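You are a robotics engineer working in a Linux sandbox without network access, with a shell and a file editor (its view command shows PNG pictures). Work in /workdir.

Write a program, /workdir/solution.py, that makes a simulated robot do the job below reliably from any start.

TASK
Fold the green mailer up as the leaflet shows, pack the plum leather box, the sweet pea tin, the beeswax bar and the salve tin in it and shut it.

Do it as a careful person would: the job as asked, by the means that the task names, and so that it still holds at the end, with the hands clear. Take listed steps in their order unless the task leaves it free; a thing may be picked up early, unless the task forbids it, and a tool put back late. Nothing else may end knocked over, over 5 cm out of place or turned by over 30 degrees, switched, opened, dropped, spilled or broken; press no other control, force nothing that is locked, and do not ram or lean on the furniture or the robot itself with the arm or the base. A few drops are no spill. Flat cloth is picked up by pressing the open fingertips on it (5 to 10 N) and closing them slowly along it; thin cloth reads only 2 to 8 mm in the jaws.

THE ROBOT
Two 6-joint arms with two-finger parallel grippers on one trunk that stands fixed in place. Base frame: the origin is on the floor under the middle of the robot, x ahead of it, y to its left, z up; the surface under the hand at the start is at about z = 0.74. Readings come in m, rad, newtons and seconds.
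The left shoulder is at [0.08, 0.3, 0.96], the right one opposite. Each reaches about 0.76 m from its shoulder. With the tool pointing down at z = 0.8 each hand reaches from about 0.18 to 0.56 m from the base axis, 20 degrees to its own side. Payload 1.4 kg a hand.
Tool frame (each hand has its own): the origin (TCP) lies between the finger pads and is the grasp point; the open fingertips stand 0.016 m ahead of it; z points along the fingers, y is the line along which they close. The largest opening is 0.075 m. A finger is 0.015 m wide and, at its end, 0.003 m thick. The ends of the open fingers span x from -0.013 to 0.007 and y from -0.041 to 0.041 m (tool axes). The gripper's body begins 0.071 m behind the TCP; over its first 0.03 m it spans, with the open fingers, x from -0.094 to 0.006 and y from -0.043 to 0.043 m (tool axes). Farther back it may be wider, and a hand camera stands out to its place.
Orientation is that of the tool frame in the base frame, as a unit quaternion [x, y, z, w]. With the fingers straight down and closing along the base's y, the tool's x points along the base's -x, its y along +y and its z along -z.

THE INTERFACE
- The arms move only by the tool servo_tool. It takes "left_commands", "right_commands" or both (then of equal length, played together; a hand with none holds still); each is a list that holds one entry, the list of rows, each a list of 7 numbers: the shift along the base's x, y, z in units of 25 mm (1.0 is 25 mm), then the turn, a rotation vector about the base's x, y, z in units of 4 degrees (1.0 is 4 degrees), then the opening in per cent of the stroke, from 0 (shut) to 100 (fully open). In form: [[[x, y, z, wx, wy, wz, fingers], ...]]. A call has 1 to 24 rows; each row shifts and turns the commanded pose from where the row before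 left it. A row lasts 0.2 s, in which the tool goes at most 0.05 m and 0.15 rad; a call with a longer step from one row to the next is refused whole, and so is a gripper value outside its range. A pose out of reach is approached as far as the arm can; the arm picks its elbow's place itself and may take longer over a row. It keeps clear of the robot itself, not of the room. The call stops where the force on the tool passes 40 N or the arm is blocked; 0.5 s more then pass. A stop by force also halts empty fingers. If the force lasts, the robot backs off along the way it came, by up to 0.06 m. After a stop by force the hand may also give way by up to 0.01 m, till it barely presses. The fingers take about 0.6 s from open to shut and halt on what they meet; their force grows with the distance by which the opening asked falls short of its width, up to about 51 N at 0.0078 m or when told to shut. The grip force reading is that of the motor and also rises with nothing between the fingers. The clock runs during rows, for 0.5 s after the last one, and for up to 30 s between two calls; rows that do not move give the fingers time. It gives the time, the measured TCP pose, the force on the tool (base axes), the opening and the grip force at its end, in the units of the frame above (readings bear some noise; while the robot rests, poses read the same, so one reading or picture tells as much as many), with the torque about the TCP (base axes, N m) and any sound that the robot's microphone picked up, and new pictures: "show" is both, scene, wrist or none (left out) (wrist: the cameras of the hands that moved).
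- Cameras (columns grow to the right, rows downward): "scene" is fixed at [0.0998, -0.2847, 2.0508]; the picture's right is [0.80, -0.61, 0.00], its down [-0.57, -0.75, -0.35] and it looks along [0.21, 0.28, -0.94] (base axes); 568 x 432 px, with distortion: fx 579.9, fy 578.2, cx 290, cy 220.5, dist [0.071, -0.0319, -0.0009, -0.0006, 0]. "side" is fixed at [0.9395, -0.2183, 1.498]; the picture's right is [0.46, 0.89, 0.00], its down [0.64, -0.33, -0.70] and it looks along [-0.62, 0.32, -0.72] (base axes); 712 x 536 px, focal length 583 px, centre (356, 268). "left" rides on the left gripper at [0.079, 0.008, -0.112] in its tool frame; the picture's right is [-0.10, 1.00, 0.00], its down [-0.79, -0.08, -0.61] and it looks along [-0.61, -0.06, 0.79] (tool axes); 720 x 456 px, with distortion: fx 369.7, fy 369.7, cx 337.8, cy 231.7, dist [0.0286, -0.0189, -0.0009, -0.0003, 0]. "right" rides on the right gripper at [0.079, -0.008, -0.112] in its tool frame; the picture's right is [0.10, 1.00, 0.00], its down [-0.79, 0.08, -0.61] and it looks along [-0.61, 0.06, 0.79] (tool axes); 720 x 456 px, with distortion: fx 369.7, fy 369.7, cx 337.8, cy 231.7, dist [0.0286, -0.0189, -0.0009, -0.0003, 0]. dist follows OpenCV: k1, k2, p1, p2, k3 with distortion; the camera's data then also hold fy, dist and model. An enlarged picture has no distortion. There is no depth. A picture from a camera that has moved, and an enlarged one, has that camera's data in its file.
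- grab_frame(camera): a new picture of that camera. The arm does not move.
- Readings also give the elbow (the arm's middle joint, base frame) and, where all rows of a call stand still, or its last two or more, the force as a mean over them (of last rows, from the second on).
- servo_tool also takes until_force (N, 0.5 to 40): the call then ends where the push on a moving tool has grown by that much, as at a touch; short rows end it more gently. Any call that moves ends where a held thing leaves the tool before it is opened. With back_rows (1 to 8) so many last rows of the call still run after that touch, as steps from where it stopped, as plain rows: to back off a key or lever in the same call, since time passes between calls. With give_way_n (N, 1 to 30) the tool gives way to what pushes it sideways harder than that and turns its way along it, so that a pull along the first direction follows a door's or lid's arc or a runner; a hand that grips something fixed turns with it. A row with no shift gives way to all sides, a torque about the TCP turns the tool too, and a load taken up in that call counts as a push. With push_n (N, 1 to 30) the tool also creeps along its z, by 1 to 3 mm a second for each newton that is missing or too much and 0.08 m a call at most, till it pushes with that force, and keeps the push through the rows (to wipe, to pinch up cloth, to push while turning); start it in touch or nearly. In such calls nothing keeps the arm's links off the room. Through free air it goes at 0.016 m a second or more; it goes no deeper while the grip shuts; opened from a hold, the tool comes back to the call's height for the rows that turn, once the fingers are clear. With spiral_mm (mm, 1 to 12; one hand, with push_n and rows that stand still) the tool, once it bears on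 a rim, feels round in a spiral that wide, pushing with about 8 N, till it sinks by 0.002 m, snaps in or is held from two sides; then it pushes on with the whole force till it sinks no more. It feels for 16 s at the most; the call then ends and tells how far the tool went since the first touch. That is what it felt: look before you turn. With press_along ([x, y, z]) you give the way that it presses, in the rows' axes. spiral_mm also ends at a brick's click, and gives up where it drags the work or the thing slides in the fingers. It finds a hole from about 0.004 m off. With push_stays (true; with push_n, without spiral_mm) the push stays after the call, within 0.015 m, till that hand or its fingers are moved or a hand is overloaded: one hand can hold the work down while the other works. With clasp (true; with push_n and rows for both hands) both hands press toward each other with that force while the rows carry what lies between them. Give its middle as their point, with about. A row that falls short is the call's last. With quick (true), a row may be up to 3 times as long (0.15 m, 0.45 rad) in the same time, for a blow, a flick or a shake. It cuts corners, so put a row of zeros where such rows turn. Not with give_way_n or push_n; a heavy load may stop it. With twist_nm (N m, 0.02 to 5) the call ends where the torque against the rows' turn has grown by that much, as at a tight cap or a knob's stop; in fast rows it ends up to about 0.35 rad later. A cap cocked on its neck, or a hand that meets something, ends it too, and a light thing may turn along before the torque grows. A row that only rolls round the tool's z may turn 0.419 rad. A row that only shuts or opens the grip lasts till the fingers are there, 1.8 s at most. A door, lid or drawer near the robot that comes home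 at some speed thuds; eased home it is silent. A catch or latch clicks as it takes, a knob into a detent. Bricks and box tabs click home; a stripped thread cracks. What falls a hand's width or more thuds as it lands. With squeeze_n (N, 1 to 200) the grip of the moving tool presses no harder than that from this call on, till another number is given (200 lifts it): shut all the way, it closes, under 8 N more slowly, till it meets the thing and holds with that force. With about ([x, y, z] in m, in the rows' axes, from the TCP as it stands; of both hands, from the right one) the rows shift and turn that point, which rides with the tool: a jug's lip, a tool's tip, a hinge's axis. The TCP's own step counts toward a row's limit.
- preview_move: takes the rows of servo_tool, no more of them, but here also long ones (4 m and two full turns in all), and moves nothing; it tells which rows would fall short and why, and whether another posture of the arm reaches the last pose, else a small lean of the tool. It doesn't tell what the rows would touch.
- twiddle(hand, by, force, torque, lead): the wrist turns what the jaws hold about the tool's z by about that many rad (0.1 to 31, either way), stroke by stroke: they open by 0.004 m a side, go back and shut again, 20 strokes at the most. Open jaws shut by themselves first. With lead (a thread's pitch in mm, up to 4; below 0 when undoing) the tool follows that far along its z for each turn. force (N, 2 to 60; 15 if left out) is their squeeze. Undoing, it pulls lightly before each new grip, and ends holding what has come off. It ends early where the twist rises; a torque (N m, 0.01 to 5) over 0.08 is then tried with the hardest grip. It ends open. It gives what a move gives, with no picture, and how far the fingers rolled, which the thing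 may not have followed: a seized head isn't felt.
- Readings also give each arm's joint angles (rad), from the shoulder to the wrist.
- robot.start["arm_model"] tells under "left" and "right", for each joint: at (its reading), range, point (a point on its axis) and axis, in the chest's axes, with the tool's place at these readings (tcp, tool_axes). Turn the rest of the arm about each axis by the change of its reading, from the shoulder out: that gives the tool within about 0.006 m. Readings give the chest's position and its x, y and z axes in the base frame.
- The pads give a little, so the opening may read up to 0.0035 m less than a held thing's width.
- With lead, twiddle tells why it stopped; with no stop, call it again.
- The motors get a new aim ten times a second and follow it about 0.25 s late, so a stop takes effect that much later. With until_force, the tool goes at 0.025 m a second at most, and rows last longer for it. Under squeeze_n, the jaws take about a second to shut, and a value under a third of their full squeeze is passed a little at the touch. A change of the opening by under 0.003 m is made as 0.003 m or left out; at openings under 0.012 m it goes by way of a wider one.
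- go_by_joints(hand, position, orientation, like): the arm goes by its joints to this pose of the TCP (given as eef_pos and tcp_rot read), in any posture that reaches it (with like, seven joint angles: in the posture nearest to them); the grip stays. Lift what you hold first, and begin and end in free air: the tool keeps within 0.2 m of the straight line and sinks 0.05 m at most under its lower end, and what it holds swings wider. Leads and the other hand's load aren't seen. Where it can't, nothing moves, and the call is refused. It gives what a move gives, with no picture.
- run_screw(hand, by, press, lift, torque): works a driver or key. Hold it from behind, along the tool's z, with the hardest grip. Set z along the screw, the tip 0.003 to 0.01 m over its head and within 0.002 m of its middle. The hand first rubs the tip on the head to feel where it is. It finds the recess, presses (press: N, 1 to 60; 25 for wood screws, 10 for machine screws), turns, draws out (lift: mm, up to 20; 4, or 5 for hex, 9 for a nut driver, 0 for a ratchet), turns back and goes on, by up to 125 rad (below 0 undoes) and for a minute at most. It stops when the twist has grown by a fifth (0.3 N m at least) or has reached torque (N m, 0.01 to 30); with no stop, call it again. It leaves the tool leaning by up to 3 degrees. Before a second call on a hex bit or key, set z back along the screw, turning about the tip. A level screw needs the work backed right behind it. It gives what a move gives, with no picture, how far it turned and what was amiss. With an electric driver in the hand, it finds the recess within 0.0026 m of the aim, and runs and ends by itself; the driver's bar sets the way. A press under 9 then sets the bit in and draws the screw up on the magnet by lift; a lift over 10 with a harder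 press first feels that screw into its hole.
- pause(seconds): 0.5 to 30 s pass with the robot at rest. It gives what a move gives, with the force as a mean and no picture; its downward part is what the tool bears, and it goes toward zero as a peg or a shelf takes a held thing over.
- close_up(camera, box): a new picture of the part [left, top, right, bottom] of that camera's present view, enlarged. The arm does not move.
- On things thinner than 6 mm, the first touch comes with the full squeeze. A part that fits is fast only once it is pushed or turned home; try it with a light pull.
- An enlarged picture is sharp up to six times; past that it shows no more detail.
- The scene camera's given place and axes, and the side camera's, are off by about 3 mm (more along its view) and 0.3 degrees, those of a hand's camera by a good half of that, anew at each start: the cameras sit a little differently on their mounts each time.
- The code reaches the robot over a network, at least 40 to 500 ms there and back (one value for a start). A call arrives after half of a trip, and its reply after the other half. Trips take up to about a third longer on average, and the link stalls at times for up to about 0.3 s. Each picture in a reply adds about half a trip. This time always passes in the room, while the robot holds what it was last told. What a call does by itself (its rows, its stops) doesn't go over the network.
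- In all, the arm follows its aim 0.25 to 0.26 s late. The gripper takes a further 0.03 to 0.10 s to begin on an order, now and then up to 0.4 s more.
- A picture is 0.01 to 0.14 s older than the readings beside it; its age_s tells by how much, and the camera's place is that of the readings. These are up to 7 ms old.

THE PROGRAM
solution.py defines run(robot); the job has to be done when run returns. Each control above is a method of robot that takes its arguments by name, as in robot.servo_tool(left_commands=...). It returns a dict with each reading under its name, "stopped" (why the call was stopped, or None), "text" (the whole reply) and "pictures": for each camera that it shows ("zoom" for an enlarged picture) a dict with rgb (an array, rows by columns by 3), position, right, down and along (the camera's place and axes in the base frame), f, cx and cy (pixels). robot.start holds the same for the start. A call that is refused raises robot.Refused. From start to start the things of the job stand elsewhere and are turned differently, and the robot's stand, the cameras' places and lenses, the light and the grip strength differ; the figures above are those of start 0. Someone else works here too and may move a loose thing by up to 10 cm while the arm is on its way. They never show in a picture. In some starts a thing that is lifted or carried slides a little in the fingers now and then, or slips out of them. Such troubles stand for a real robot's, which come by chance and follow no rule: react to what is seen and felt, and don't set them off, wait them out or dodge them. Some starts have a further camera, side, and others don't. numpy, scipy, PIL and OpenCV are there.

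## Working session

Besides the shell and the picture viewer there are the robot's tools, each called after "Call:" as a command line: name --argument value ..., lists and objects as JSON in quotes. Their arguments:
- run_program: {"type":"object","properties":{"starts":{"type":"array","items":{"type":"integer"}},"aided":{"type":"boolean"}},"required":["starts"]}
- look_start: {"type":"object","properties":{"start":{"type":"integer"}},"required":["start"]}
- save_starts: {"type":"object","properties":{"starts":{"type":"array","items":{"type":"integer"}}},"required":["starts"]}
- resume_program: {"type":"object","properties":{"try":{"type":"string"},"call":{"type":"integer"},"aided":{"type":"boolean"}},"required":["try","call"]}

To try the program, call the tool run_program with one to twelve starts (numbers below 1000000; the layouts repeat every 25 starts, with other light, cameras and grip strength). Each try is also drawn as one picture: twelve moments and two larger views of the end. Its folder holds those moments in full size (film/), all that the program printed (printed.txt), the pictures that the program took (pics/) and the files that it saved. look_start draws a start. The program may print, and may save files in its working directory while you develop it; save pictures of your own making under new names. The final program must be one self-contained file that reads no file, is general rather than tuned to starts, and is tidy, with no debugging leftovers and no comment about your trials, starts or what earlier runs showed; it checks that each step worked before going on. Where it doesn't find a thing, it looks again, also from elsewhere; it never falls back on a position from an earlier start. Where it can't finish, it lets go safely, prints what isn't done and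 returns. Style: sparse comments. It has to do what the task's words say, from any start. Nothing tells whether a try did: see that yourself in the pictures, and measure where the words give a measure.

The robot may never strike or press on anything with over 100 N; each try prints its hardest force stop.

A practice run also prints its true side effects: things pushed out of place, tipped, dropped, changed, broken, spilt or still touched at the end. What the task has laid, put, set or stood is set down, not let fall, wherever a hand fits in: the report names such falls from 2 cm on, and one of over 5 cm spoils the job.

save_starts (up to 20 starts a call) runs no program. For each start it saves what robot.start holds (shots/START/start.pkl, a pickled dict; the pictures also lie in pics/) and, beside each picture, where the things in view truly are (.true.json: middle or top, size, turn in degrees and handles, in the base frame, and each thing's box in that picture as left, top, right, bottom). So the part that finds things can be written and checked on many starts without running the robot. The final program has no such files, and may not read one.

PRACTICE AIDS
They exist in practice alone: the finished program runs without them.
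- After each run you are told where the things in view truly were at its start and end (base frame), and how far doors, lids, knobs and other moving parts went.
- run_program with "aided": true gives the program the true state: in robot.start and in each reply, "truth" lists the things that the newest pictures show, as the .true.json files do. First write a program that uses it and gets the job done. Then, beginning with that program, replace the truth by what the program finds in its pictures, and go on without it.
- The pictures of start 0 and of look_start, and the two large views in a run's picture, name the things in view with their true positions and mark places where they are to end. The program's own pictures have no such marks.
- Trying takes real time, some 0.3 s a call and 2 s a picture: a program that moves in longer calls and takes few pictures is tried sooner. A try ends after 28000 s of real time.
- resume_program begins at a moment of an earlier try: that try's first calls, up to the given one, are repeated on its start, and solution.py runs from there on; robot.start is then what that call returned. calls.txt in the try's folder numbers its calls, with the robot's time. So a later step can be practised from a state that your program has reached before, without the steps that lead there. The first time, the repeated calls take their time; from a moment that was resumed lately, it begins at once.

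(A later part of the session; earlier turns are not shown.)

Call:
run_program --starts '[104,106,109,110,118,121,125,126,133,145,148,149]' --aided true

```text
start 104: the program ran to its end; ended at 1243 s after 664 calls; force stops 0; side effects: gift plums broken; picture: runs/048_start104/film.png
truly, at the start (base frame, m): green mailer middle [0.302, -0.008, 0.741], turned -94.0 degrees; plum leather box middle [0.213, -0.353, 0.749], turned -156.0 degrees; green mailer inside top [0.306, -0.008, 0.743], turned -94.0 degrees; sweet pea tin middle [0.552, 0.236, 0.748], turned -67.0 degrees; beeswax bar middle [0.294, 0.314, 0.748], turned -131.0 degrees; salve tin middle [0.347, -0.422, 0.749], turned -24.0 degrees; green mailer left outer wall middle [0.312, 0.134, 0.741], turned to 0.0 degrees (shut 90.0, open 0.0); green mailer right back ear middle [0.391, -0.15, 0.741], turned to 0.0 degrees (shut 90.0, open 0.0); green mailer right wall top middle [0.289, -0.187, 0.741], turned to 0.0 degrees (shut 90.0, open 0.0); green mailer right outer wall middle [0.292, -0.15, 0.741], turned to 0.0 degrees (shut 90.0, open 0.0); green mailer left wall top middle [0.314, 0.171, 0.741], turned to 0.0 degrees (shut 90.0, open 0.0); green mailer right inner wall middle [0.287, -0.224, 0.741], turned to 0.0 degrees (shut 90.0, open 0.0); green mailer left back ear middle [0.41, 0.12, 0.741], turned to 0.0 degrees (shut 90.0, open 0.0); green mailer left front ear middle [0.212, 0.133, 0.741], turned to -0.0 degrees (shut 90.0, open 0.0); green mailer left inner wall middle [0.317, 0.208, 0.741], turned to 0.0 degrees (shut 90.0, open 0.0); green mailer back wall middle [0.402, -0.015, 0.741], turned to -0.0 degrees (shut 90.0, open 0.0)
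truly, at the end (base frame, m): green mailer middle [0.392, -0.007, 0.741], turned -91.0 degrees; plum leather box middle [0.39, -0.071, 0.752], turned -180.0 degrees; green mailer inside top [0.396, -0.008, 0.743], turned -91.0 degrees; sweet pea tin middle [0.365, 0.002, 0.751], turned -92.0 degrees; beeswax bar middle [0.4, 0.064, 0.751], turned 177.0 degrees; salve tin middle [0.421, -0.001, 0.752], turned 64.0 degrees; green mailer right wall top middle [0.39, -0.113, 0.81], turned to 88.9 degrees (shut 90.0, open 0.0); green mailer right lid wing middle [0.386, -0.102, 0.825], turned to 94.9 degrees (shut 90.0, open 0.0); green mailer left lid wing middle [0.391, 0.088, 0.825], turned to 93.8 degrees (shut 90.0, open 0.0); green mailer left wall top middle [0.395, 0.098, 0.81], turned to 89.5 degrees (shut 90.0, open 0.0); green mailer left front ear middle [0.359, 0.098, 0.774], turned to 89.6 degrees (shut 90.0, open 0.0); green mailer right outer wall middle [0.39, -0.116, 0.776], turned to 89.6 degrees (shut 90.0, open 0.0); green mailer right inner wall middle [0.39, -0.109, 0.776], turned to 90.5 degrees (shut 90.0, open 0.0); green mailer left outer wall middle [0.395, 0.101, 0.776], turned to 89.6 degrees (shut 90.0, open 0.0); green mailer left inner wall middle [0.395, 0.094, 0.776], turned to 89.9 degrees (shut 90.0, open 0.0); green mailer right back ear middle [0.425, -0.113, 0.774], turned to 89.6 degrees (shut 90.0, open 0.0)
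truly, parts that move: green mailer left outer wall turns from 90 (shut) to 0 (open) degrees: 0 at the start, -0.2 to 90.4 on the way, 89.6 at the end; green mailer right back ear turns from 90 (shut) to 0 (open) degrees: 0 at the start, -15 to 156.3 on the way, 89.6 at the end; green mailer right wall top turns from 90 (shut) to 0 (open) degrees: 0 at the start, 0 to 95.8 on the way, 88.9 at the end; green mailer right outer wall turns from 90 (shut) to 0 (open) degrees: 0 at the start, -0.6 to 90.1 on the way, 89.6 at the end; green mailer left wall top turns from 90 (shut) to 0 (open) degrees: 0 at the start, -0.8 to 97.3 on the way, 89.5 at the end; green mailer right inner wall turns from 90 (shut) to 0 (open) degrees: 0 at the start, -3 to 110 on the way, 90.5 at the end; green mailer left back ear turns from 90 (shut) to 0 (open) degrees: 0 at the start, -14.8 to 171.1 on the way, 89.6 at the end; green mailer left front ear turns from 90 (shut) to 0 (open) degrees: -0 at the start, -0.1 to 166.1 on the way, 89.6 at the end

start 106: the program ran to its end; ended at 434 s after 242 calls; force stops 0; side effects: none; picture: runs/048_start106/film.png
truly, at the start (base frame, m): green mailer middle [0.415, 0.062, 0.741], turned -81.0 degrees; plum leather box middle [0.373, -0.25, 0.749], turned 156.0 degrees; green mailer inside top [0.419, 0.063, 0.743], turned -81.0 degrees; sweet pea tin middle [0.52, 0.322, 0.748], turned 42.0 degrees; beeswax bar middle [0.615, 0.308, 0.748], turned 116.0 degrees; salve tin middle [0.679, -0.222, 0.749], turned -55.0 degrees; green mailer left wall top middle [0.387, 0.24, 0.741], turned to 0.0 degrees (shut 90.0, open 0.0); green mailer right front ear middle [0.338, -0.086, 0.741], turned to -0.0 degrees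 (shut 90.0, open 0.0); green mailer left outer wall middle [0.393, 0.203, 0.741], turned to 0.0 degrees (shut 90.0, open 0.0); green mailer left inner wall middle [0.382, 0.276, 0.741], turned to 0.0 degrees (shut 90.0, open 0.0); green mailer left front ear middle [0.296, 0.181, 0.741], turned to -0.0 degrees (shut 90.0, open 0.0); green mailer right wall top middle [0.443, -0.115, 0.741], turned to 0.0 degrees (shut 90.0, open 0.0); green mailer right outer wall middle [0.437, -0.078, 0.741], turned to 0.0 degrees (shut 90.0, open 0.0); green mailer left back ear middle [0.492, 0.211, 0.741], turned to 0.0 degrees (shut 90.0, open 0.0); green mailer right inner wall middle [0.448, -0.152, 0.741], turned to 0.0 degrees (shut 90.0, open 0.0); green mailer front wall middle [0.316, 0.047, 0.741], turned to 0.0 degrees (shut 90.0, open 0.0)
truly, at the end (base frame, m): green mailer middle [0.362, 0.077, 0.741], turned -102.0 degrees; plum leather box middle [0.373, -0.25, 0.749], turned 156.0 degrees; green mailer inside top [0.366, 0.077, 0.743], turned -102.0 degrees; sweet pea tin middle [0.503, 0.358, 0.748], turned 60.0 degrees; beeswax bar middle [0.615, 0.308, 0.748], turned 116.0 degrees; salve tin middle [0.679, -0.222, 0.749], turned -55.0 degrees; green mailer left front ear middle [0.321, 0.195, 0.786], turned to 87.1 degrees (shut 90.0, open 0.0); green mailer left inner wall middle [0.407, 0.289, 0.742], turned to -0.0 degrees (shut 90.0, open 0.0); green mailer left wall top middle [0.4, 0.253, 0.742], turned to 0.7 degrees (shut 90.0, open 0.0); green mailer left lid wing middle [0.485, 0.176, 0.871], turned to 1.4 degrees (shut 90.0, open 0.0); green mailer left outer wall middle [0.392, 0.217, 0.741], turned to -0.0 degrees (shut 90.0, open 0.0); green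 mailer left back ear middle [0.43, 0.174, 0.781], turned to 82.0 degrees (shut 90.0, open 0.0); green mailer right inner wall middle [0.317, -0.135, 0.742], turned to 0.0 degrees (shut 90.0, open 0.0); green mailer front wall middle [0.276, 0.096, 0.767], turned to 49.9 degrees (shut 90.0, open 0.0); green mailer right lid wing middle [0.436, -0.064, 0.871], turned to -3.7 degrees (shut 90.0, open 0.0); green mailer right wall top middle [0.325, -0.099, 0.742], turned to 0.0 degrees (shut 90.0, open 0.0)
truly, parts that move: green mailer left wall top turns from 90 (shut) to 0 (open) degrees: 0 at the start, 0 to 0.8 on the way, 0.7 at the end; green mailer right front ear turns from 90 (shut) to 0 (open) degrees: -0 at the start, -0 to 165.3 on the way, 91.6 at the end; green mailer left outer wall turns from 90 (shut) to 0 (open) degrees: 0 at the start, -0.1 to 0.4 on the way, -0 at the end; green mailer left inner wall turns from 90 (shut) to 0 (open) degrees: 0 at the start, 0 to 0 on the way, -0 at the end; green mailer left front ear turns from 90 (shut) to 0 (open) degrees: -0 at the start, -0 to 163.9 on the way, 87.1 at the end; green mailer right wall top turns from 90 (shut) to 0 (open) degrees: 0 at the start, 0 to 0.1 on the way, 0 at the end; green mailer right outer wall turns from 90 (shut) to 0 (open) degrees: 0 at the start, -0.1 to 0.5 on the way, 0 at the end; green mailer left back ear turns from 90 (shut) to 0 (open) degrees: 0 at the start, -12.4 to 155.8 on the way, 82 at the end
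Could not lift the right side at this try: no hand can get at the side
Could not start the front wall at this try: no hand can get at the front wall
Could not start the front wall at this try: no hand can get at the front wall
Could not start the front wall at this try: no hand can get at the front wall
Could not start the front wall at this try: no hand can get at the front wall

start 109: the program ran to its end; ended at 634 s after 398 calls; force stops 0; side effects: none; picture: runs/048_start109/film.png
truly, at the start (base frame, m): green mailer middle [0.378, -0.022, 0.741], turned -75.0 degrees; plum leather box middle [0.583, -0.204, 0.749], turned -156.0 degrees; green mailer inside top [0.382, -0.021, 0.743], turned -75.0 degrees; sweet pea tin middle [0.564, 0.289, 0.748], turned 128.0 degrees; beeswax bar middle [0.404, 0.32, 0.748], turned -41.0 degrees; salve tin middle [0.308, -0.31, 0.749], turned -7.0 degrees; green mailer left wall top middle [0.331, 0.152, 0.741], turned to 0.0 degrees (shut 90.0, open 0.0); green mailer left inner wall middle [0.321, 0.187, 0.741], turned to 0.0 degrees (shut 90.0, open 0.0); green mailer left outer wall middle [0.341, 0.116, 0.741], turned to 0.0 degrees (shut 90.0, open 0.0); green mailer left front ear middle [0.247, 0.082, 0.741], turned to -0.0 degrees (shut 90.0, open 0.0); green mailer right front ear middle [0.318, -0.178, 0.741], turned to -0.0 degrees (shut 90.0, open 0.0); green mailer front wall middle [0.282, -0.048, 0.741], turned to 0.0 degrees (shut 90.0, open 0.0); green mailer right outer wall middle [0.416, -0.159, 0.741], turned to 0.0 degrees (shut 90.0, open 0.0); green mailer left back ear middle [0.439, 0.134, 0.741], turned to 0.0 degrees (shut 90.0, open 0.0); green mailer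 right wall top middle [0.426, -0.195, 0.741], turned to 0.0 degrees (shut 90.0, open 0.0); green mailer right inner wall middle [0.435, -0.231, 0.741], turned to 0.0 degrees (shut 90.0, open 0.0)
truly, at the end (base frame, m): green mailer middle [0.417, 0.0, 0.742], turned -87.0 degrees; plum leather box middle [0.583, -0.204, 0.749], turned -156.0 degrees; green mailer inside top [0.421, 0.001, 0.743], turned -87.0 degrees; sweet pea tin middle [0.564, 0.289, 0.748], turned 128.0 degrees; beeswax bar middle [0.404, 0.32, 0.748], turned -41.0 degrees; salve tin middle [0.308, -0.31, 0.749], turned -7.0 degrees; green mailer left inner wall middle [0.407, 0.217, 0.746], turned to -1.5 degrees (shut 90.0, open 0.0); green mailer right inner wall middle [0.427, -0.216, 0.746], turned to -1.1 degrees (shut 90.0, open 0.0); green mailer right front ear middle [0.358, -0.11, 0.786], turned to 85.4 degrees (shut 90.0, open 0.0); green mailer left wall top middle [0.409, 0.18, 0.742], turned to 6.9 degrees (shut 90.0, open 0.0); green mailer left front ear middle [0.348, 0.105, 0.786], turned to 85.6 degrees (shut 90.0, open 0.0); green mailer right wall top middle [0.425, -0.179, 0.742], turned to 7.9 degrees (shut 90.0, open 0.0); green mailer left outer wall middle [0.411, 0.143, 0.741], turned to -0.0 degrees (shut 90.0, open 0.0); green mailer right outer wall middle [0.423, -0.142, 0.742], turned to 0.0 degrees (shut 90.0, open 0.0); green mailer left lid wing middle [0.514, 0.127, 0.871], turned to 0.9 degrees (shut 90.0, open 0.0); green mailer left back ear middle [0.459, 0.109, 0.781], turned to 87.0 degrees (shut 90.0, open 0.0)
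truly, parts that move: green mailer left wall top turns from 90 (shut) to 0 (open) degrees: 0 at the start, -0.4 to 6.9 on the way, 6.9 at the end; green mailer left inner wall turns from 90 (shut) to 0 (open) degrees: 0 at the start, -1.7 to 1 on the way, -1.5 at the end; green mailer left outer wall turns from 90 (shut) to 0 (open) degrees: 0 at the start, -0.1 to 0.6 on the way, -0 at the end; green mailer left front ear turns from 90 (shut) to 0 (open) degrees: -0 at the start, -0 to 167.5 on the way, 85.6 at the end; green mailer right front ear turns from 90 (shut) to 0 (open) degrees: -0 at the start, -0 to 163.6 on the way, 85.4 at the end; green mailer front wall turns from 90 (shut) to 0 (open) degrees: 0 at the start, 0 to 88.1 on the way, 50.9 at the end; green mailer right outer wall turns from 90 (shut) to 0 (open) degrees: 0 at the start, -1.4 to 0.8 on the way, 0 at the end; green mailer left back ear turns from 90 (shut) to 0 (open) degrees: 0 at the start, -15.2 to 167.4 on the way, 87 at the end
Could not start the back wall at this try: the ear did not rise
Could not start the back wall at this try: the ear did not rise
Could not lift the left side at this try: no hand can get at the side
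Could not start the front wall at this try: the grip missed the ear

start 110: the program ran to its end; ended at 757 s after 410 calls; force stops 0; side effects: none; picture: runs/048_start110/film.png
truly, at the start (base frame, m): green mailer middle [0.371, -0.09, 0.741], turned -104.0 degrees; plum leather box middle [0.44, -0.481, 0.749], turned -40.0 degrees; green mailer inside top [0.375, -0.09, 0.743], turned -104.0 degrees; sweet pea tin middle [0.535, 0.183, 0.748], turned -166.0 degrees; beeswax bar middle [0.29, 0.164, 0.748], turned 141.0 degrees; salve tin middle [0.643, -0.333, 0.749], turned 92.0 degrees; green mailer right outer wall middle [0.337, -0.228, 0.741], turned to 0.0 degrees (shut 90.0, open 0.0); green mailer right wall top middle [0.328, -0.264, 0.741], turned to 0.0 degrees (shut 90.0, open 0.0); green mailer left front ear middle [0.306, 0.065, 0.741], turned to -0.0 degrees (shut 90.0, open 0.0); green mailer right inner wall middle [0.32, -0.3, 0.741], turned to 0.0 degrees (shut 90.0, open 0.0); green mailer right front ear middle [0.243, -0.197, 0.741], turned to -0.0 degrees (shut 90.0, open 0.0); green mailer front wall middle [0.273, -0.066, 0.741], turned to 0.0 degrees (shut 90.0, open 0.0); green mailer right back ear middle [0.435, -0.244, 0.741], turned to 0.0 degrees (shut 90.0, open 0.0); green mailer left outer wall middle [0.405, 0.049, 0.741], turned to 0.0 degrees (shut 90.0, open 0.0); green mailer left wall top middle [0.413, 0.085, 0.741], turned to 0.0 degrees (shut 90.0, open 0.0); green mailer left inner wall middle [0.422, 0.121, 0.741], turned to 0.0 degrees (shut 90.0, open 0.0)
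truly, at the end (base frame, m): green mailer middle [0.403, -0.092, 0.741], turned -91.0 degrees; plum leather box middle [0.44, -0.481, 0.749], turned -40.0 degrees; green mailer inside top [0.407, -0.092, 0.743], turned -91.0 degrees; sweet pea tin middle [0.535, 0.183, 0.748], turned -166.0 degrees; beeswax bar middle [0.32, 0.219, 0.748], turned 121.0 degrees; salve tin middle [0.643, -0.333, 0.749], turned 92.0 degrees; green mailer right inner wall middle [0.398, -0.287, 0.794], turned to 0.8 degrees (shut 90.0, open 0.0); green mailer right front ear middle [0.336, -0.197, 0.786], turned to 86.0 degrees (shut 90.0, open 0.0); green mailer right wall top middle [0.399, -0.268, 0.763], turned to 41.0 degrees (shut 90.0, open 0.0); green mailer right lid wing middle [0.495, -0.217, 0.873], turned to 0.5 degrees (shut 90.0, open 0.0); green mailer right outer wall middle [0.4, -0.233, 0.751], turned to 15.7 degrees (shut 90.0, open 0.0); green mailer right back ear middle [0.445, -0.204, 0.78], turned to 77.7 degrees (shut 90.0, open 0.0); green mailer front wall middle [0.315, -0.09, 0.767], turned to 50.2 degrees (shut 90.0, open 0.0); green mailer left inner wall middle [0.409, 0.125, 0.743], turned to -0.6 degrees (shut 90.0, open 0.0); green mailer lid middle [0.498, -0.094, 0.871], turned to -0.5 degrees (shut 90.0, open 0.0); green mailer tuck flap middle [0.519, -0.095, 0.964], turned to -0.0 degrees (shut 90.0, open 0.0)
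truly, parts that move: green mailer right outer wall turns from 90 (shut) to 0 (open) degrees: 0 at the start, -0.5 to 49.3 on the way, 15.7 at the end; green mailer right wall top turns from 90 (shut) to 0 (open) degrees: 0 at the start, 0 to 83 on the way, 41 at the end; green mailer left front ear turns from 90 (shut) to 0 (open) degrees: -0 at the start, -0 to 167.9 on the way, 81.8 at the end; green mailer right inner wall turns from 90 (shut) to 0 (open) degrees: 0 at the start, -0.6 to 12.3 on the way, 0.8 at the end; green mailer right front ear turns from 90 (shut) to 0 (open) degrees: -0 at the start, -0 to 163.9 on the way, 86 at the end; green mailer front wall turns from 90 (shut) to 0 (open) degrees: 0 at the start, 0 to 87 on the way, 50.2 at the end; green mailer right back ear turns from 90 (shut) to 0 (open) degrees: 0 at the start, -17.4 to 154.7 on the way, 77.7 at the end; green mailer left outer wall turns from 90 (shut) to 0 (open) degrees: 0 at the start, -0.1 to 5.8 on the way, -0.1 at the end
Could not lift the left side at this try: no hand can get at the side
Could not start the front wall at this try: the grip missed the ear
Could not brace the walls at this try: no hand can get at the ears
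Could not brace the walls at this try: no hand can get at the ears

start 118: the program ran to its end; ended at 412 s after 244 calls; force stops 0; side effects: none; picture: runs/048_start118/film.png
truly, at the start (base frame, m): green mailer middle [0.419, 0.033, 0.741], turned -102.0 degrees; plum leather box middle [0.56, -0.261, 0.749], turned -110.0 degrees; green mailer inside top [0.423, 0.032, 0.743], turned -102.0 degrees; sweet pea tin middle [0.478, 0.374, 0.748], turned -166.0 degrees; beeswax bar middle [0.609, 0.247, 0.748], turned -179.0 degrees; salve tin middle [0.387, -0.279, 0.749], turned -42.0 degrees; green mailer left front ear middle [0.351, 0.186, 0.741], turned to -0.0 degrees (shut 90.0, open 0.0); green mailer right front ear middle [0.293, -0.078, 0.741], turned to -0.0 degrees (shut 90.0, open 0.0); green mailer right wall top middle [0.381, -0.143, 0.741], turned to 0.0 degrees (shut 90.0, open 0.0); green mailer right inner wall middle [0.373, -0.179, 0.741], turned to 0.0 degrees (shut 90.0, open 0.0); green mailer right outer wall middle [0.389, -0.106, 0.741], turned to 0.0 degrees (shut 90.0, open 0.0); green mailer left outer wall middle [0.45, 0.172, 0.741], turned to 0.0 degrees (shut 90.0, open 0.0); green mailer left wall top middle [0.458, 0.208, 0.741], turned to 0.0 degrees (shut 90.0, open 0.0); green mailer front wall middle [0.321, 0.054, 0.741], turned to 0.0 degrees (shut 90.0, open 0.0); green mailer left inner wall middle [0.466, 0.244, 0.741], turned to 0.0 degrees (shut 90.0, open 0.0); green mailer right back ear middle [0.487, -0.12, 0.741], turned to 0.0 degrees (shut 90.0, open 0.0)
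truly, at the end (base frame, m): green mailer middle [0.39, 0.037, 0.741], turned -105.0 degrees; plum leather box middle [0.56, -0.261, 0.749], turned -110.0 degrees; green mailer inside top [0.394, 0.036, 0.743], turned -105.0 degrees; sweet pea tin middle [0.478, 0.374, 0.748], turned -166.0 degrees; beeswax bar middle [0.609, 0.247, 0.748], turned -179.0 degrees; salve tin middle [0.387, -0.279, 0.749], turned -42.0 degrees; green mailer left front ear middle [0.355, 0.156, 0.786], turned to 88.3 degrees (shut 90.0, open 0.0); green mailer right inner wall middle [0.335, -0.172, 0.742], turned to 0.8 degrees (shut 90.0, open 0.0); green mailer left inner wall middle [0.445, 0.247, 0.742], turned to 0.4 degrees (shut 90.0, open 0.0); green mailer left wall top middle [0.436, 0.211, 0.742], turned to 0.6 degrees (shut 90.0, open 0.0); green mailer right lid wing middle [0.457, -0.107, 0.871], turned to 0.2 degrees (shut 90.0, open 0.0); green mailer left outer wall middle [0.426, 0.175, 0.742], turned to 0.0 degrees (shut 90.0, open 0.0); green mailer right wall top middle [0.344, -0.137, 0.742], turned to 0.7 degrees (shut 90.0, open 0.0); green mailer left back ear middle [0.463, 0.132, 0.781], turned to 80.1 degrees (shut 90.0, open 0.0); green mailer left lid wing middle [0.519, 0.13, 0.871], turned to 0.7 degrees (shut 90.0, open 0.0); green mailer right back ear middle [0.41, -0.097, 0.779], turned to 48.4 degrees (shut 90.0, open 0.0)
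truly, parts that move: green mailer left front ear turns from 90 (shut) to 0 (open) degrees: -0 at the start, -0 to 167.2 on the way, 88.3 at the end; green mailer right front ear turns from 90 (shut) to 0 (open) degrees: -0 at the start, -0 to 164.5 on the way, 86.4 at the end; green mailer right wall top turns from 90 (shut) to 0 (open) degrees: 0 at the start, 0 to 1.1 on the way, 0.7 at the end; green mailer right inner wall turns from 90 (shut) to 0 (open) degrees: 0 at the start, 0 to 1.2 on the way, 0.8 at the end; green mailer right outer wall turns from 90 (shut) to 0 (open) degrees: 0 at the start, -0.1 to 0.9 on the way, -0 at the end; green mailer left outer wall turns from 90 (shut) to 0 (open) degrees: 0 at the start, -1.9 to 1.9 on the way, 0 at the end; green mailer left wall top turns from 90 (shut) to 0 (open) degrees: 0 at the start, 0 to 0.6 on the way, 0.6 at the end; green mailer front wall turns from 90 (shut) to 0 (open) degrees: 0 at the start, 0 to 87.5 on the way, 84.9 at the end
Could not lift the right side at this try: no hand can get at the side
Could not start the front wall at this try: no hand can get at the front wall
Could not start the front wall at this try: no hand can get at the front wall
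Could not start the front wall at this try: no hand can get at the front wall
Could not start the front wall at this try: no hand can get at the front wall

start 121: the program ran to its end; ended at 753 s after 396 calls; force stops 0; side effects: none; picture: runs/048_start121/film.png
truly, at the start (base frame, m): green mailer middle [0.363, -0.022, 0.741], turned -92.0 degrees; plum leather box middle [0.32, -0.372, 0.749], turned -61.0 degrees; green mailer inside top [0.367, -0.022, 0.743], turned -92.0 degrees; sweet pea tin middle [0.674, 0.209, 0.748], turned -10.0 degrees; beeswax bar middle [0.3, 0.339, 0.748], turned -36.0 degrees; salve tin middle [0.444, -0.362, 0.749], turned -3.0 degrees; green mailer left front ear middle [0.268, 0.116, 0.741], turned to -0.0 degrees (shut 90.0, open 0.0); green mailer left outer wall middle [0.367, 0.12, 0.741], turned to 0.0 degrees (shut 90.0, open 0.0); green mailer left wall top middle [0.368, 0.158, 0.741], turned to 0.0 degrees (shut 90.0, open 0.0); green mailer left inner wall middle [0.369, 0.195, 0.741], turned to 0.0 degrees (shut 90.0, open 0.0); green mailer front wall middle [0.263, -0.019, 0.741], turned to 0.0 degrees (shut 90.0, open 0.0); green mailer left back ear middle [0.466, 0.11, 0.741], turned to 0.0 degrees (shut 90.0, open 0.0); green mailer right front ear middle [0.26, -0.154, 0.741], turned to -0.0 degrees (shut 90.0, open 0.0); green mailer right wall top middle [0.358, -0.202, 0.741], turned to 0.0 degrees (shut 90.0, open 0.0); green mailer right outer wall middle [0.359, -0.164, 0.741], turned to 0.0 degrees (shut 90.0, open 0.0); green mailer right inner wall middle [0.357, -0.239, 0.741], turned to 0.0 degrees (shut 90.0, open 0.0)
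truly, at the end (base frame, m): green mailer middle [0.414, -0.039, 0.741], turned -101.0 degrees; plum leather box middle [0.32, -0.372, 0.749], turned -61.0 degrees; green mailer inside top [0.418, -0.04, 0.743], turned -101.0 degrees; sweet pea tin middle [0.674, 0.209, 0.748], turned -10.0 degrees; beeswax bar middle [0.3, 0.339, 0.748], turned -36.0 degrees; salve tin middle [0.444, -0.362, 0.749], turned -3.0 degrees; green mailer right lid wing middle [0.457, -0.172, 0.876], turned to 1.2 degrees (shut 90.0, open 0.0); green mailer right wall top middle [0.394, -0.142, 0.81], turned to 89.0 degrees (shut 90.0, open 0.0); green mailer right front ear middle [0.357, -0.135, 0.776], turned to 89.6 degrees (shut 90.0, open 0.0); green mailer right outer wall middle [0.394, -0.146, 0.776], turned to 89.6 degrees (shut 90.0, open 0.0); green mailer right inner wall middle [0.395, -0.139, 0.776], turned to 90.4 degrees (shut 90.0, open 0.0); green mailer right back ear middle [0.431, -0.149, 0.774], turned to 89.6 degrees (shut 90.0, open 0.0); green mailer left inner wall middle [0.454, 0.174, 0.747], turned to -1.5 degrees (shut 90.0, open 0.0); green mailer left wall top middle [0.447, 0.138, 0.742], turned to 8.6 degrees (shut 90.0, open 0.0); green mailer left front ear middle [0.396, 0.072, 0.776], turned to 88.7 degrees (shut 90.0, open 0.0); green mailer left outer wall middle [0.44, 0.101, 0.742], turned to 0.1 degrees (shut 90.0, open 0.0)
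truly, parts that move: green mailer left front ear turns from 90 (shut) to 0 (open) degrees: -0 at the start, -0 to 165.4 on the way, 88.7 at the end; green mailer left outer wall turns from 90 (shut) to 0 (open) degrees: 0 at the start, -0.3 to 1 on the way, 0.1 at the end; green mailer left wall top turns from 90 (shut) to 0 (open) degrees: 0 at the start, 0 to 8.6 on the way, 8.6 at the end; green mailer left inner wall turns from 90 (shut) to 0 (open) degrees: 0 at the start, -1.5 to 0.1 on the way, -1.5 at the end; green mailer front wall turns from 90 (shut) to 0 (open) degrees: 0 at the start, 0 to 88 on the way, 86.7 at the end; green mailer left back ear turns from 90 (shut) to 0 (open) degrees: 0 at the start, -16.6 to 154.4 on the way, 80.8 at the end; green mailer right front ear turns from 90 (shut) to 0 (open) degrees: -0 at the start, -0 to 167.1 on the way, 89.6 at the end; green mailer right wall top turns from 90 (shut) to 0 (open) degrees: 0 at the start, 0 to 95.6 on the way, 89 at the end
Could not lift the right side at this try: no hand can get at the side
Could not start the front wall at this try: the grip missed the ear

start 125: the program ran to its end; ended at 622 s after 422 calls; force stops 0; side effects: none; picture: runs/048_start125/film.png
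truly, at the start (base frame, m): green mailer middle [0.307, 0.091, 0.741], turned -65.0 degrees; plum leather box middle [0.274, -0.234, 0.749], turned 180.0 degrees; green mailer inside top [0.311, 0.093, 0.743], turned -65.0 degrees; sweet pea tin middle [0.347, 0.413, 0.748], turned -140.0 degrees; beeswax bar middle [0.235, 0.408, 0.748], turned -164.0 degrees; salve tin middle [0.429, -0.227, 0.749], turned 118.0 degrees; green mailer right front ear middle [0.273, -0.073, 0.741], turned to -0.0 degrees (shut 90.0, open 0.0); green mailer right outer wall middle [0.366, -0.038, 0.741], turned to 0.0 degrees (shut 90.0, open 0.0); green mailer front wall middle [0.216, 0.05, 0.741], turned to 0.0 degrees (shut 90.0, open 0.0); green mailer right wall top middle [0.382, -0.072, 0.741], turned to 0.0 degrees (shut 90.0, open 0.0); green mailer right inner wall middle [0.397, -0.106, 0.741], turned to 0.0 degrees (shut 90.0, open 0.0); green mailer right back ear middle [0.453, 0.01, 0.741], turned to 0.0 degrees (shut 90.0, open 0.0); green mailer left back ear middle [0.341, 0.255, 0.741], turned to 0.0 degrees (shut 90.0, open 0.0); green mailer left outer wall middle [0.248, 0.221, 0.741], turned to 0.0 degrees (shut 90.0, open 0.0); green mailer left wall top middle [0.232, 0.255, 0.741], turned to 0.0 degrees (shut 90.0, open 0.0); green mailer back wall middle [0.399, 0.133, 0.741], turned to -0.0 degrees (shut 90.0, open 0.0)
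truly, at the end (base frame, m): green mailer middle [0.378, 0.087, 0.741], turned -85.0 degrees; plum leather box middle [0.274, -0.234, 0.749], turned 180.0 degrees; green mailer inside top [0.382, 0.087, 0.743], turned -85.0 degrees; sweet pea tin middle [0.347, 0.413, 0.748], turned -140.0 degrees; beeswax bar middle [0.235, 0.408, 0.748], turned -164.0 degrees; salve tin middle [0.429, -0.227, 0.749], turned 118.0 degrees; green mailer left inner wall middle [0.359, 0.292, 0.776], turned to 0.9 degrees (shut 90.0, open 0.0); green mailer left lid wing middle [0.441, 0.216, 0.875], turned to -1.4 degrees (shut 90.0, open 0.0); green mailer left wall top middle [0.361, 0.265, 0.751], turned to 35.8 degrees (shut 90.0, open 0.0); green mailer left front ear middle [0.33, 0.192, 0.776], turned to 81.7 degrees (shut 90.0, open 0.0); green mailer left outer wall middle [0.365, 0.229, 0.745], turned to 6.1 degrees (shut 90.0, open 0.0); green mailer left back ear middle [0.406, 0.202, 0.776], turned to 77.4 degrees (shut 90.0, open 0.0); green mailer lid middle [0.452, 0.094, 0.874], turned to -0.7 degrees (shut 90.0, open 0.0); green mailer tuck flap middle [0.458, 0.095, 0.969], turned to -0.0 degrees (shut 90.0, open 0.0); green mailer front wall middle [0.31, 0.081, 0.775], turned to 87.5 degrees (shut 90.0, open 0.0); green mailer back wall middle [0.446, 0.094, 0.776], turned to 87.1 degrees (shut 90.0, open 0.0)
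truly, parts that move: green mailer right front ear turns from 90 (shut) to 0 (open) degrees: -0 at the start, -0 to 164.4 on the way, 89.6 at the end; green mailer right outer wall turns from 90 (shut) to 0 (open) degrees: 0 at the start, -0.3 to 90.3 on the way, 89.6 at the end; green mailer front wall turns from 90 (shut) to 0 (open) degrees: 0 at the start, 0 to 87.6 on the way, 87.5 at the end; green mailer right wall top turns from 90 (shut) to 0 (open) degrees: 0 at the start, -0.5 to 96.3 on the way, 90.9 at the end; green mailer right inner wall turns from 90 (shut) to 0 (open) degrees: 0 at the start, -2 to 109.9 on the way, 88.5 at the end; green mailer right back ear turns from 90 (shut) to 0 (open) degrees: 0 at the start, -13.4 to 166.2 on the way, 89.6 at the end; green mailer left back ear turns from 90 (shut) to 0 (open) degrees: 0 at the start, -13 to 158.1 on the way, 77.4 at the end; green mailer left outer wall turns from 90 (shut) to 0 (open) degrees: 0 at the start, -0.3 to 6.1 on the way, 6.1 at the end
Could not lift the right side at this try: no hand can get at the side
Could not start the front wall at this try: the grip missed the ear

start 126: the program ran to its end; ended at 1058 s after 703 calls; force stops 0; side effects: none; picture: runs/048_start126/film.png
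truly, at the start (base frame, m): green mailer middle [0.306, 0.019, 0.741], turned -115.0 degrees; plum leather box middle [0.306, -0.288, 0.749], turned 147.0 degrees; green mailer inside top [0.309, 0.017, 0.743], turned -115.0 degrees; sweet pea tin middle [0.523, 0.296, 0.748], turned 126.0 degrees; beeswax bar middle [0.272, 0.287, 0.748], turned 133.0 degrees; salve tin middle [0.419, -0.253, 0.749], turned -115.0 degrees; green mailer left outer wall middle [0.365, 0.148, 0.741], turned to 0.0 degrees (shut 90.0, open 0.0); green mailer left wall top middle [0.38, 0.182, 0.741], turned to 0.0 degrees (shut 90.0, open 0.0); green mailer left inner wall middle [0.395, 0.216, 0.741], turned to 0.0 degrees (shut 90.0, open 0.0); green mailer left front ear middle [0.271, 0.183, 0.741], turned to -0.0 degrees (shut 90.0, open 0.0); green mailer right back ear middle [0.34, -0.145, 0.741], turned to 0.0 degrees (shut 90.0, open 0.0); green mailer left back ear middle [0.452, 0.1, 0.741], turned to 0.0 degrees (shut 90.0, open 0.0); green mailer right outer wall middle [0.246, -0.111, 0.741], turned to 0.0 degrees (shut 90.0, open 0.0); green mailer right wall top middle [0.231, -0.145, 0.741], turned to 0.0 degrees (shut 90.0, open 0.0); green mailer right inner wall middle [0.216, -0.178, 0.741], turned to 0.0 degrees (shut 90.0, open 0.0); green mailer right lid wing middle [0.437, -0.176, 0.741], turned to 0.0 degrees (shut 90.0, open 0.0)
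truly, at the end (base frame, m): green mailer middle [0.394, -0.002, 0.741], turned -89.0 degrees; plum leather box middle [0.392, -0.068, 0.752], turned -176.0 degrees; green mailer inside top [0.398, -0.002, 0.743], turned -89.0 degrees; sweet pea tin middle [0.367, 0.008, 0.751], turned 90.0 degrees; beeswax bar middle [0.393, 0.07, 0.751], turned 180.0 degrees; salve tin middle [0.418, 0.004, 0.752], turned -70.0 degrees; green mailer left lid wing middle [0.388, 0.095, 0.825], turned to 89.1 degrees (shut 90.0, open 0.0); green mailer right lid wing middle [0.391, -0.1, 0.825], turned to 89.0 degrees (shut 90.0, open 0.0); green mailer left wall top middle [0.392, 0.103, 0.81], turned to 89.2 degrees (shut 90.0, open 0.0); green mailer right wall top middle [0.395, -0.108, 0.81], turned to 89.6 degrees (shut 90.0, open 0.0); green mailer right front ear middle [0.36, -0.108, 0.774], turned to 89.6 degrees (shut 90.0, open 0.0); green mailer left front ear middle [0.356, 0.102, 0.774], turned to 89.6 degrees (shut 90.0, open 0.0); green mailer left outer wall middle [0.392, 0.106, 0.776], turned to 89.6 degrees (shut 90.0, open 0.0); green mailer right outer wall middle [0.396, -0.111, 0.776], turned to 89.6 degrees (shut 90.0, open 0.0); green mailer left inner wall middle [0.392, 0.099, 0.776], turned to 90.2 degrees (shut 90.0, open 0.0); green mailer right inner wall middle [0.395, -0.104, 0.776], turned to 89.8 degrees (shut 90.0, open 0.0)
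truly, parts that move: green mailer left outer wall turns from 90 (shut) to 0 (open) degrees: 0 at the start, -0.1 to 90.4 on the way, 89.6 at the end; green mailer left wall top turns from 90 (shut) to 0 (open) degrees: 0 at the start, -0.5 to 96.4 on the way, 89.2 at the end; green mailer left inner wall turns from 90 (shut) to 0 (open) degrees: 0 at the start, -1.9 to 109.4 on the way, 90.2 at the end; green mailer left front ear turns from 90 (shut) to 0 (open) degrees: -0 at the start, -0 to 162.8 on the way, 89.6 at the end; green mailer right back ear turns from 90 (shut) to 0 (open) degrees: 0 at the start, -10.4 to 168 on the way, 89.6 at the end; green mailer left back ear turns from 90 (shut) to 0 (open) degrees: 0 at the start, -10.7 to 159.8 on the way, 89.6 at the end; green mailer right outer wall turns from 90 (shut) to 0 (open) degrees: 0 at the start, -0.2 to 90.4 on the way, 89.6 at the end; green mailer right wall top turns from 90 (shut) to 0 (open) degrees: 0 at the start, 0 to 98.4 on the way, 89.6 at the end

start 133: the program ran to its end; ended at 445 s after 252 calls; force stops 0; side effects: none; picture: runs/048_start133/film.png
truly, at the start (base frame, m): green mailer middle [0.434, -0.129, 0.741], turned -101.0 degrees; plum leather box middle [0.402, -0.475, 0.749], turned 125.0 degrees; green mailer inside top [0.437, -0.13, 0.743], turned -101.0 degrees; sweet pea tin middle [0.533, 0.19, 0.748], turned 30.0 degrees; beeswax bar middle [0.443, 0.182, 0.748], turned 116.0 degrees; salve tin middle [0.609, -0.376, 0.749], turned 17.0 degrees; green mailer left front ear middle [0.361, 0.022, 0.741], turned to -0.0 degrees (shut 90.0, open 0.0); green mailer right front ear middle [0.311, -0.243, 0.741], turned to -0.0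 degrees (shut 90.0, open 0.0); green mailer front wall middle [0.335, -0.11, 0.741], turned to 0.0 degrees (shut 90.0, open 0.0); green mailer right outer wall middle [0.407, -0.269, 0.741], turned to 0.0 degrees (shut 90.0, open 0.0); green mailer right wall top middle [0.4, -0.306, 0.741], turned to 0.0 degrees (shut 90.0, open 0.0); green mailer left outer wall middle [0.46, 0.011, 0.741], turned to 0.0 degrees (shut 90.0, open 0.0); green mailer right inner wall middle [0.393, -0.342, 0.741], turned to 0.0 degrees (shut 90.0, open 0.0); green mailer left wall top middle [0.467, 0.048, 0.741], turned to 0.0 degrees (shut 90.0, open 0.0); green mailer left inner wall middle [0.474, 0.084, 0.741], turned to 0.0 degrees (shut 90.0, open 0.0); green mailer right back ear middle [0.506, -0.28, 0.741], turned to 0.0 degrees (shut 90.0, open 0.0)
truly, at the end (base frame, m): green mailer middle [0.347, -0.057, 0.741], turned -68.0 degrees; plum leather box middle [0.402, -0.475, 0.749], turned 125.0 degrees; green mailer inside top [0.351, -0.055, 0.743], turned -68.0 degrees; sweet pea tin middle [0.533, 0.19, 0.748], turned 30.0 degrees; beeswax bar middle [0.596, 0.13, 0.748], turned 120.0 degrees; salve tin middle [0.609, -0.376, 0.749], turned 17.0 degrees; green mailer right front ear middle [0.329, -0.179, 0.786], turned to 87.8 degrees (shut 90.0, open 0.0); green mailer right inner wall middle [0.43, -0.257, 0.742], turned to 0.1 degrees (shut 90.0, open 0.0); green mailer right wall top middle [0.416, -0.223, 0.742], turned to -0.1 degrees (shut 90.0, open 0.0); green mailer left lid wing middle [0.399, 0.097, 0.869], turned to -0.7 degrees (shut 90.0, open 0.0); green mailer right outer wall middle [0.402, -0.189, 0.742], turned to 0.0 degrees (shut 90.0, open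 0.0); green mailer left inner wall middle [0.265, 0.144, 0.742], turned to -0.2 degrees (shut 90.0, open 0.0); green mailer right back ear middle [0.433, -0.139, 0.782], turned to 82.4 degrees (shut 90.0, open 0.0); green mailer right lid wing middle [0.492, -0.13, 0.87], turned to 1.3 degrees (shut 90.0, open 0.0); green mailer front wall middle [0.266, -0.09, 0.768], turned to 50.9 degrees (shut 90.0, open 0.0); green mailer left wall top middle [0.279, 0.11, 0.742], turned to 0.2 degrees (shut 90.0, open 0.0)
truly, parts that move: green mailer left front ear turns from 90 (shut) to 0 (open) degrees: -0 at the start, -0 to 162.2 on the way, 78 at the end; green mailer right front ear turns from 90 (shut) to 0 (open) degrees: -0 at the start, -0 to 167.1 on the way, 87.8 at the end; green mailer front wall turns from 90 (shut) to 0 (open) degrees: 0 at the start, 0 to 87.6 on the way, 50.9 at the end; green mailer right outer wall turns from 90 (shut) to 0 (open) degrees: 0 at the start, -0.1 to 0.3 on the way, 0 at the end; green mailer right wall top turns from 90 (shut) to 0 (open) degrees: 0 at the start, -0.2 to 1.1 on the way, -0.1 at the end; green mailer left outer wall turns from 90 (shut) to 0 (open) degrees: 0 at the start, 0 to 0.5 on the way, 0 at the end; green mailer right inner wall turns from 90 (shut) to 0 (open) degrees: 0 at the start, -0.1 to 1.1 on the way, 0.1 at the end; green mailer left wall top turns from 90 (shut) to 0 (open) degrees: 0 at the start, -0.5 to 0.3 on the way, 0.2 at the end
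Could not lift the left side at this try: no hand can get at the side
Could not start the front wall at this try: no hand can get at the front wall
Could not start the front wall at this try: no hand can get at the front wall
Could not start the front wall at this try: no hand can get at the front wall
Could not start the front wall at this try: no hand can get at the front wall

start 145: the program ran to its end; ended at 326 s after 235 calls; force stops 0; side effects: none; picture: runs/048_start145/film.png
truly, at the start (base frame, m): green mailer middle [0.453, 0.027, 0.741], turned -63.0 degrees; plum leather box middle [0.472, -0.316, 0.749], turned 73.0 degrees; green mailer inside top [0.457, 0.029, 0.743], turned -63.0 degrees; sweet pea tin middle [0.46, 0.293, 0.748], turned 156.0 degrees; beeswax bar middle [0.312, 0.328, 0.748], turned -78.0 degrees; salve tin middle [0.633, -0.238, 0.749], turned 56.0 degrees; green mailer front wall middle [0.364, -0.018, 0.741], turned to 0.0 degrees (shut 90.0, open 0.0); green mailer right front ear middle [0.426, -0.138, 0.741], turned to -0.0 degrees (shut 90.0, open 0.0); green mailer left front ear middle [0.304, 0.103, 0.741], turned to -0.0 degrees (shut 90.0, open 0.0); green mailer left outer wall middle [0.389, 0.155, 0.741], turned to 0.0 degrees (shut 90.0, open 0.0); green mailer left wall top middle [0.372, 0.188, 0.741], turned to 0.0 degrees (shut 90.0, open 0.0); green mailer left inner wall middle [0.355, 0.221, 0.741], turned to 0.0 degrees (shut 90.0, open 0.0); green mailer right outer wall middle [0.518, -0.1, 0.741], turned to 0.0 degrees (shut 90.0, open 0.0); green mailer right wall top middle [0.535, -0.133, 0.741], turned to 0.0 degrees (shut 90.0, open 0.0); green mailer left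 back ear middle [0.48, 0.193, 0.741], turned to 0.0 degrees (shut 90.0, open 0.0); green mailer right inner wall middle [0.551, -0.166, 0.741], turned to 0.0 degrees (shut 90.0, open 0.0)
truly, at the end (base frame, m): green mailer middle [0.381, -0.015, 0.741], turned -85.0 degrees; plum leather box middle [0.472, -0.316, 0.749], turned 73.0 degrees; green mailer inside top [0.385, -0.015, 0.743], turned -85.0 degrees; sweet pea tin middle [0.46, 0.293, 0.748], turned 156.0 degrees; beeswax bar middle [0.312, 0.328, 0.748], turned -78.0 degrees; salve tin middle [0.633, -0.238, 0.749], turned 56.0 degrees; green mailer left inner wall middle [0.362, 0.201, 0.743], turned to 1.0 degrees (shut 90.0, open 0.0); green mailer right inner wall middle [0.401, -0.231, 0.742], turned to -0.1 degrees (shut 90.0, open 0.0); green mailer right front ear middle [0.297, -0.156, 0.759], turned to 24.2 degrees (shut 90.0, open 0.0); green mailer right wall top middle [0.398, -0.194, 0.742], turned to 0.2 degrees (shut 90.0, open 0.0); green mailer left wall top middle [0.365, 0.164, 0.742], turned to 0.9 degrees (shut 90.0, open 0.0); green mailer left lid wing middle [0.467, 0.116, 0.872], turned to 1.3 degrees (shut 90.0, open 0.0); green mailer right outer wall middle [0.394, -0.157, 0.742], turned to 0.3 degrees (shut 90.0, open 0.0); green mailer right lid wing middle [0.49, -0.128, 0.872], turned to -0.0 degrees (shut 90.0, open 0.0); green mailer left outer wall middle [0.368, 0.127, 0.742], turned to 0.0 degrees (shut 90.0, open 0.0); green mailer left front ear middle [0.271, 0.11, 0.75], turned to 6.1 degrees (shut 90.0, open 0.0)
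truly, parts that move: green mailer front wall turns from 90 (shut) to 0 (open) degrees: 0 at the start, 0 to 40.5 on the way, 9.6 at the end; green mailer right front ear turns from 90 (shut) to 0 (open) degrees: -0 at the start, -0 to 55 on the way, 24.2 at the end; green mailer left front ear turns from 90 (shut) to 0 (open) degrees: -0 at the start, -0 to 22.3 on the way, 6.1 at the end; green mailer left outer wall turns from 90 (shut) to 0 (open) degrees: 0 at the start, 0 to 0 on the way, 0 at the end; green mailer left wall top turns from 90 (shut) to 0 (open) degrees: 0 at the start, 0 to 1 on the way, 0.9 at the end; green mailer left inner wall turns from 90 (shut) to 0 (open) degrees: 0 at the start, 0 to 1.1 on the way, 1 at the end; green mailer right outer wall turns from 90 (shut) to 0 (open) degrees: 0 at the start, 0 to 0.5 on the way, 0.3 at the end; green mailer right wall top turns from 90 (shut) to 0 (open) degrees: 0 at the start, 0 to 0.2 on the way, 0.2 at the end
Could not stand the front wall up at this try: no hand can get at the front wall
Could not stand the front wall up at this try: no hand can get at the front wall
Could not start the front wall at this try: the ear did not rise
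Could not stand the front wall up at this try: no hand can get at the front wall
Could not start the front wall at this try: the ear did not rise

start 148: the program ran to its end; ended at 386 s after 205 calls; force stops 0; side effects: none; picture: runs/048_start148/film.png
truly, at the start (base frame, m): green mailer middle [0.35, 0.087, 0.741], turned -113.0 degrees; plum leather box middle [0.422, -0.288, 0.749], turned -22.0 degrees; green mailer inside top [0.354, 0.086, 0.743], turned -113.0 degrees; sweet pea tin middle [0.537, 0.405, 0.748], turned 7.0 degrees; beeswax bar middle [0.303, 0.323, 0.748], turned -151.0 degrees; salve tin middle [0.27, -0.224, 0.749], turned -103.0 degrees; green mailer right wall top middle [0.281, -0.079, 0.741], turned to 0.0 degrees (shut 90.0, open 0.0); green mailer right outer wall middle [0.295, -0.044, 0.741], turned to 0.0 degrees (shut 90.0, open 0.0); green mailer right inner wall middle [0.267, -0.113, 0.741], turned to 0.0 degrees (shut 90.0, open 0.0); green mailer left outer wall middle [0.406, 0.219, 0.741], turned to 0.0 degrees (shut 90.0, open 0.0); green mailer left front ear middle [0.311, 0.25, 0.741], turned to -0.0 degrees (shut 90.0, open 0.0); green mailer right front ear middle [0.207, 0.001, 0.741], turned to -0.0 degrees (shut 90.0, open 0.0); green mailer left wall top middle [0.42, 0.253, 0.741], turned to 0.0 degrees (shut 90.0, open 0.0); green mailer front wall middle [0.258, 0.126, 0.741], turned to 0.0 degrees (shut 90.0, open 0.0); green mailer right back ear middle [0.39, -0.076, 0.741], turned to 0.0 degrees (shut 90.0, open 0.0); green mailer left inner wall middle [0.434, 0.287, 0.741], turned to 0.0 degrees (shut 90.0, open 0.0)
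truly, at the end (base frame, m): green mailer middle [0.377, 0.05, 0.741], turned -93.0 degrees; plum leather box middle [0.422, -0.288, 0.749], turned -22.0 degrees; green mailer inside top [0.381, 0.05, 0.743], turned -93.0 degrees; sweet pea tin middle [0.537, 0.405, 0.748], turned 7.0 degrees; beeswax bar middle [0.437, 0.38, 0.748], turned -120.0 degrees; salve tin middle [0.27, -0.224, 0.749], turned -103.0 degrees; green mailer left front ear middle [0.293, 0.188, 0.766], turned to 23.2 degrees (shut 90.0, open 0.0); green mailer left inner wall middle [0.389, 0.267, 0.742], turned to 0.5 degrees (shut 90.0, open 0.0); green mailer left lid wing middle [0.465, 0.168, 0.875], turned to 1.3 degrees (shut 90.0, open 0.0); green mailer left wall top middle [0.387, 0.23, 0.742], turned to 0.4 degrees (shut 90.0, open 0.0); green mailer left outer wall middle [0.385, 0.193, 0.741], turned to -0.0 degrees (shut 90.0, open 0.0); green mailer right inner wall middle [0.366, -0.166, 0.742], turned to -0.0 degrees (shut 90.0, open 0.0); green mailer left back ear middle [0.457, 0.181, 0.774], turned to -3.7 degrees (shut 90.0, open 0.0); green mailer right wall top middle [0.368, -0.129, 0.742], turned to 0.0 degrees (shut 90.0, open 0.0); green mailer right lid wing middle [0.453, -0.076, 0.875], turned to 0.0 degrees (shut 90.0, open 0.0); green mailer right front ear middle [0.274, -0.079, 0.756], turned to 1.2 degrees (shut 90.0, open 0.0)
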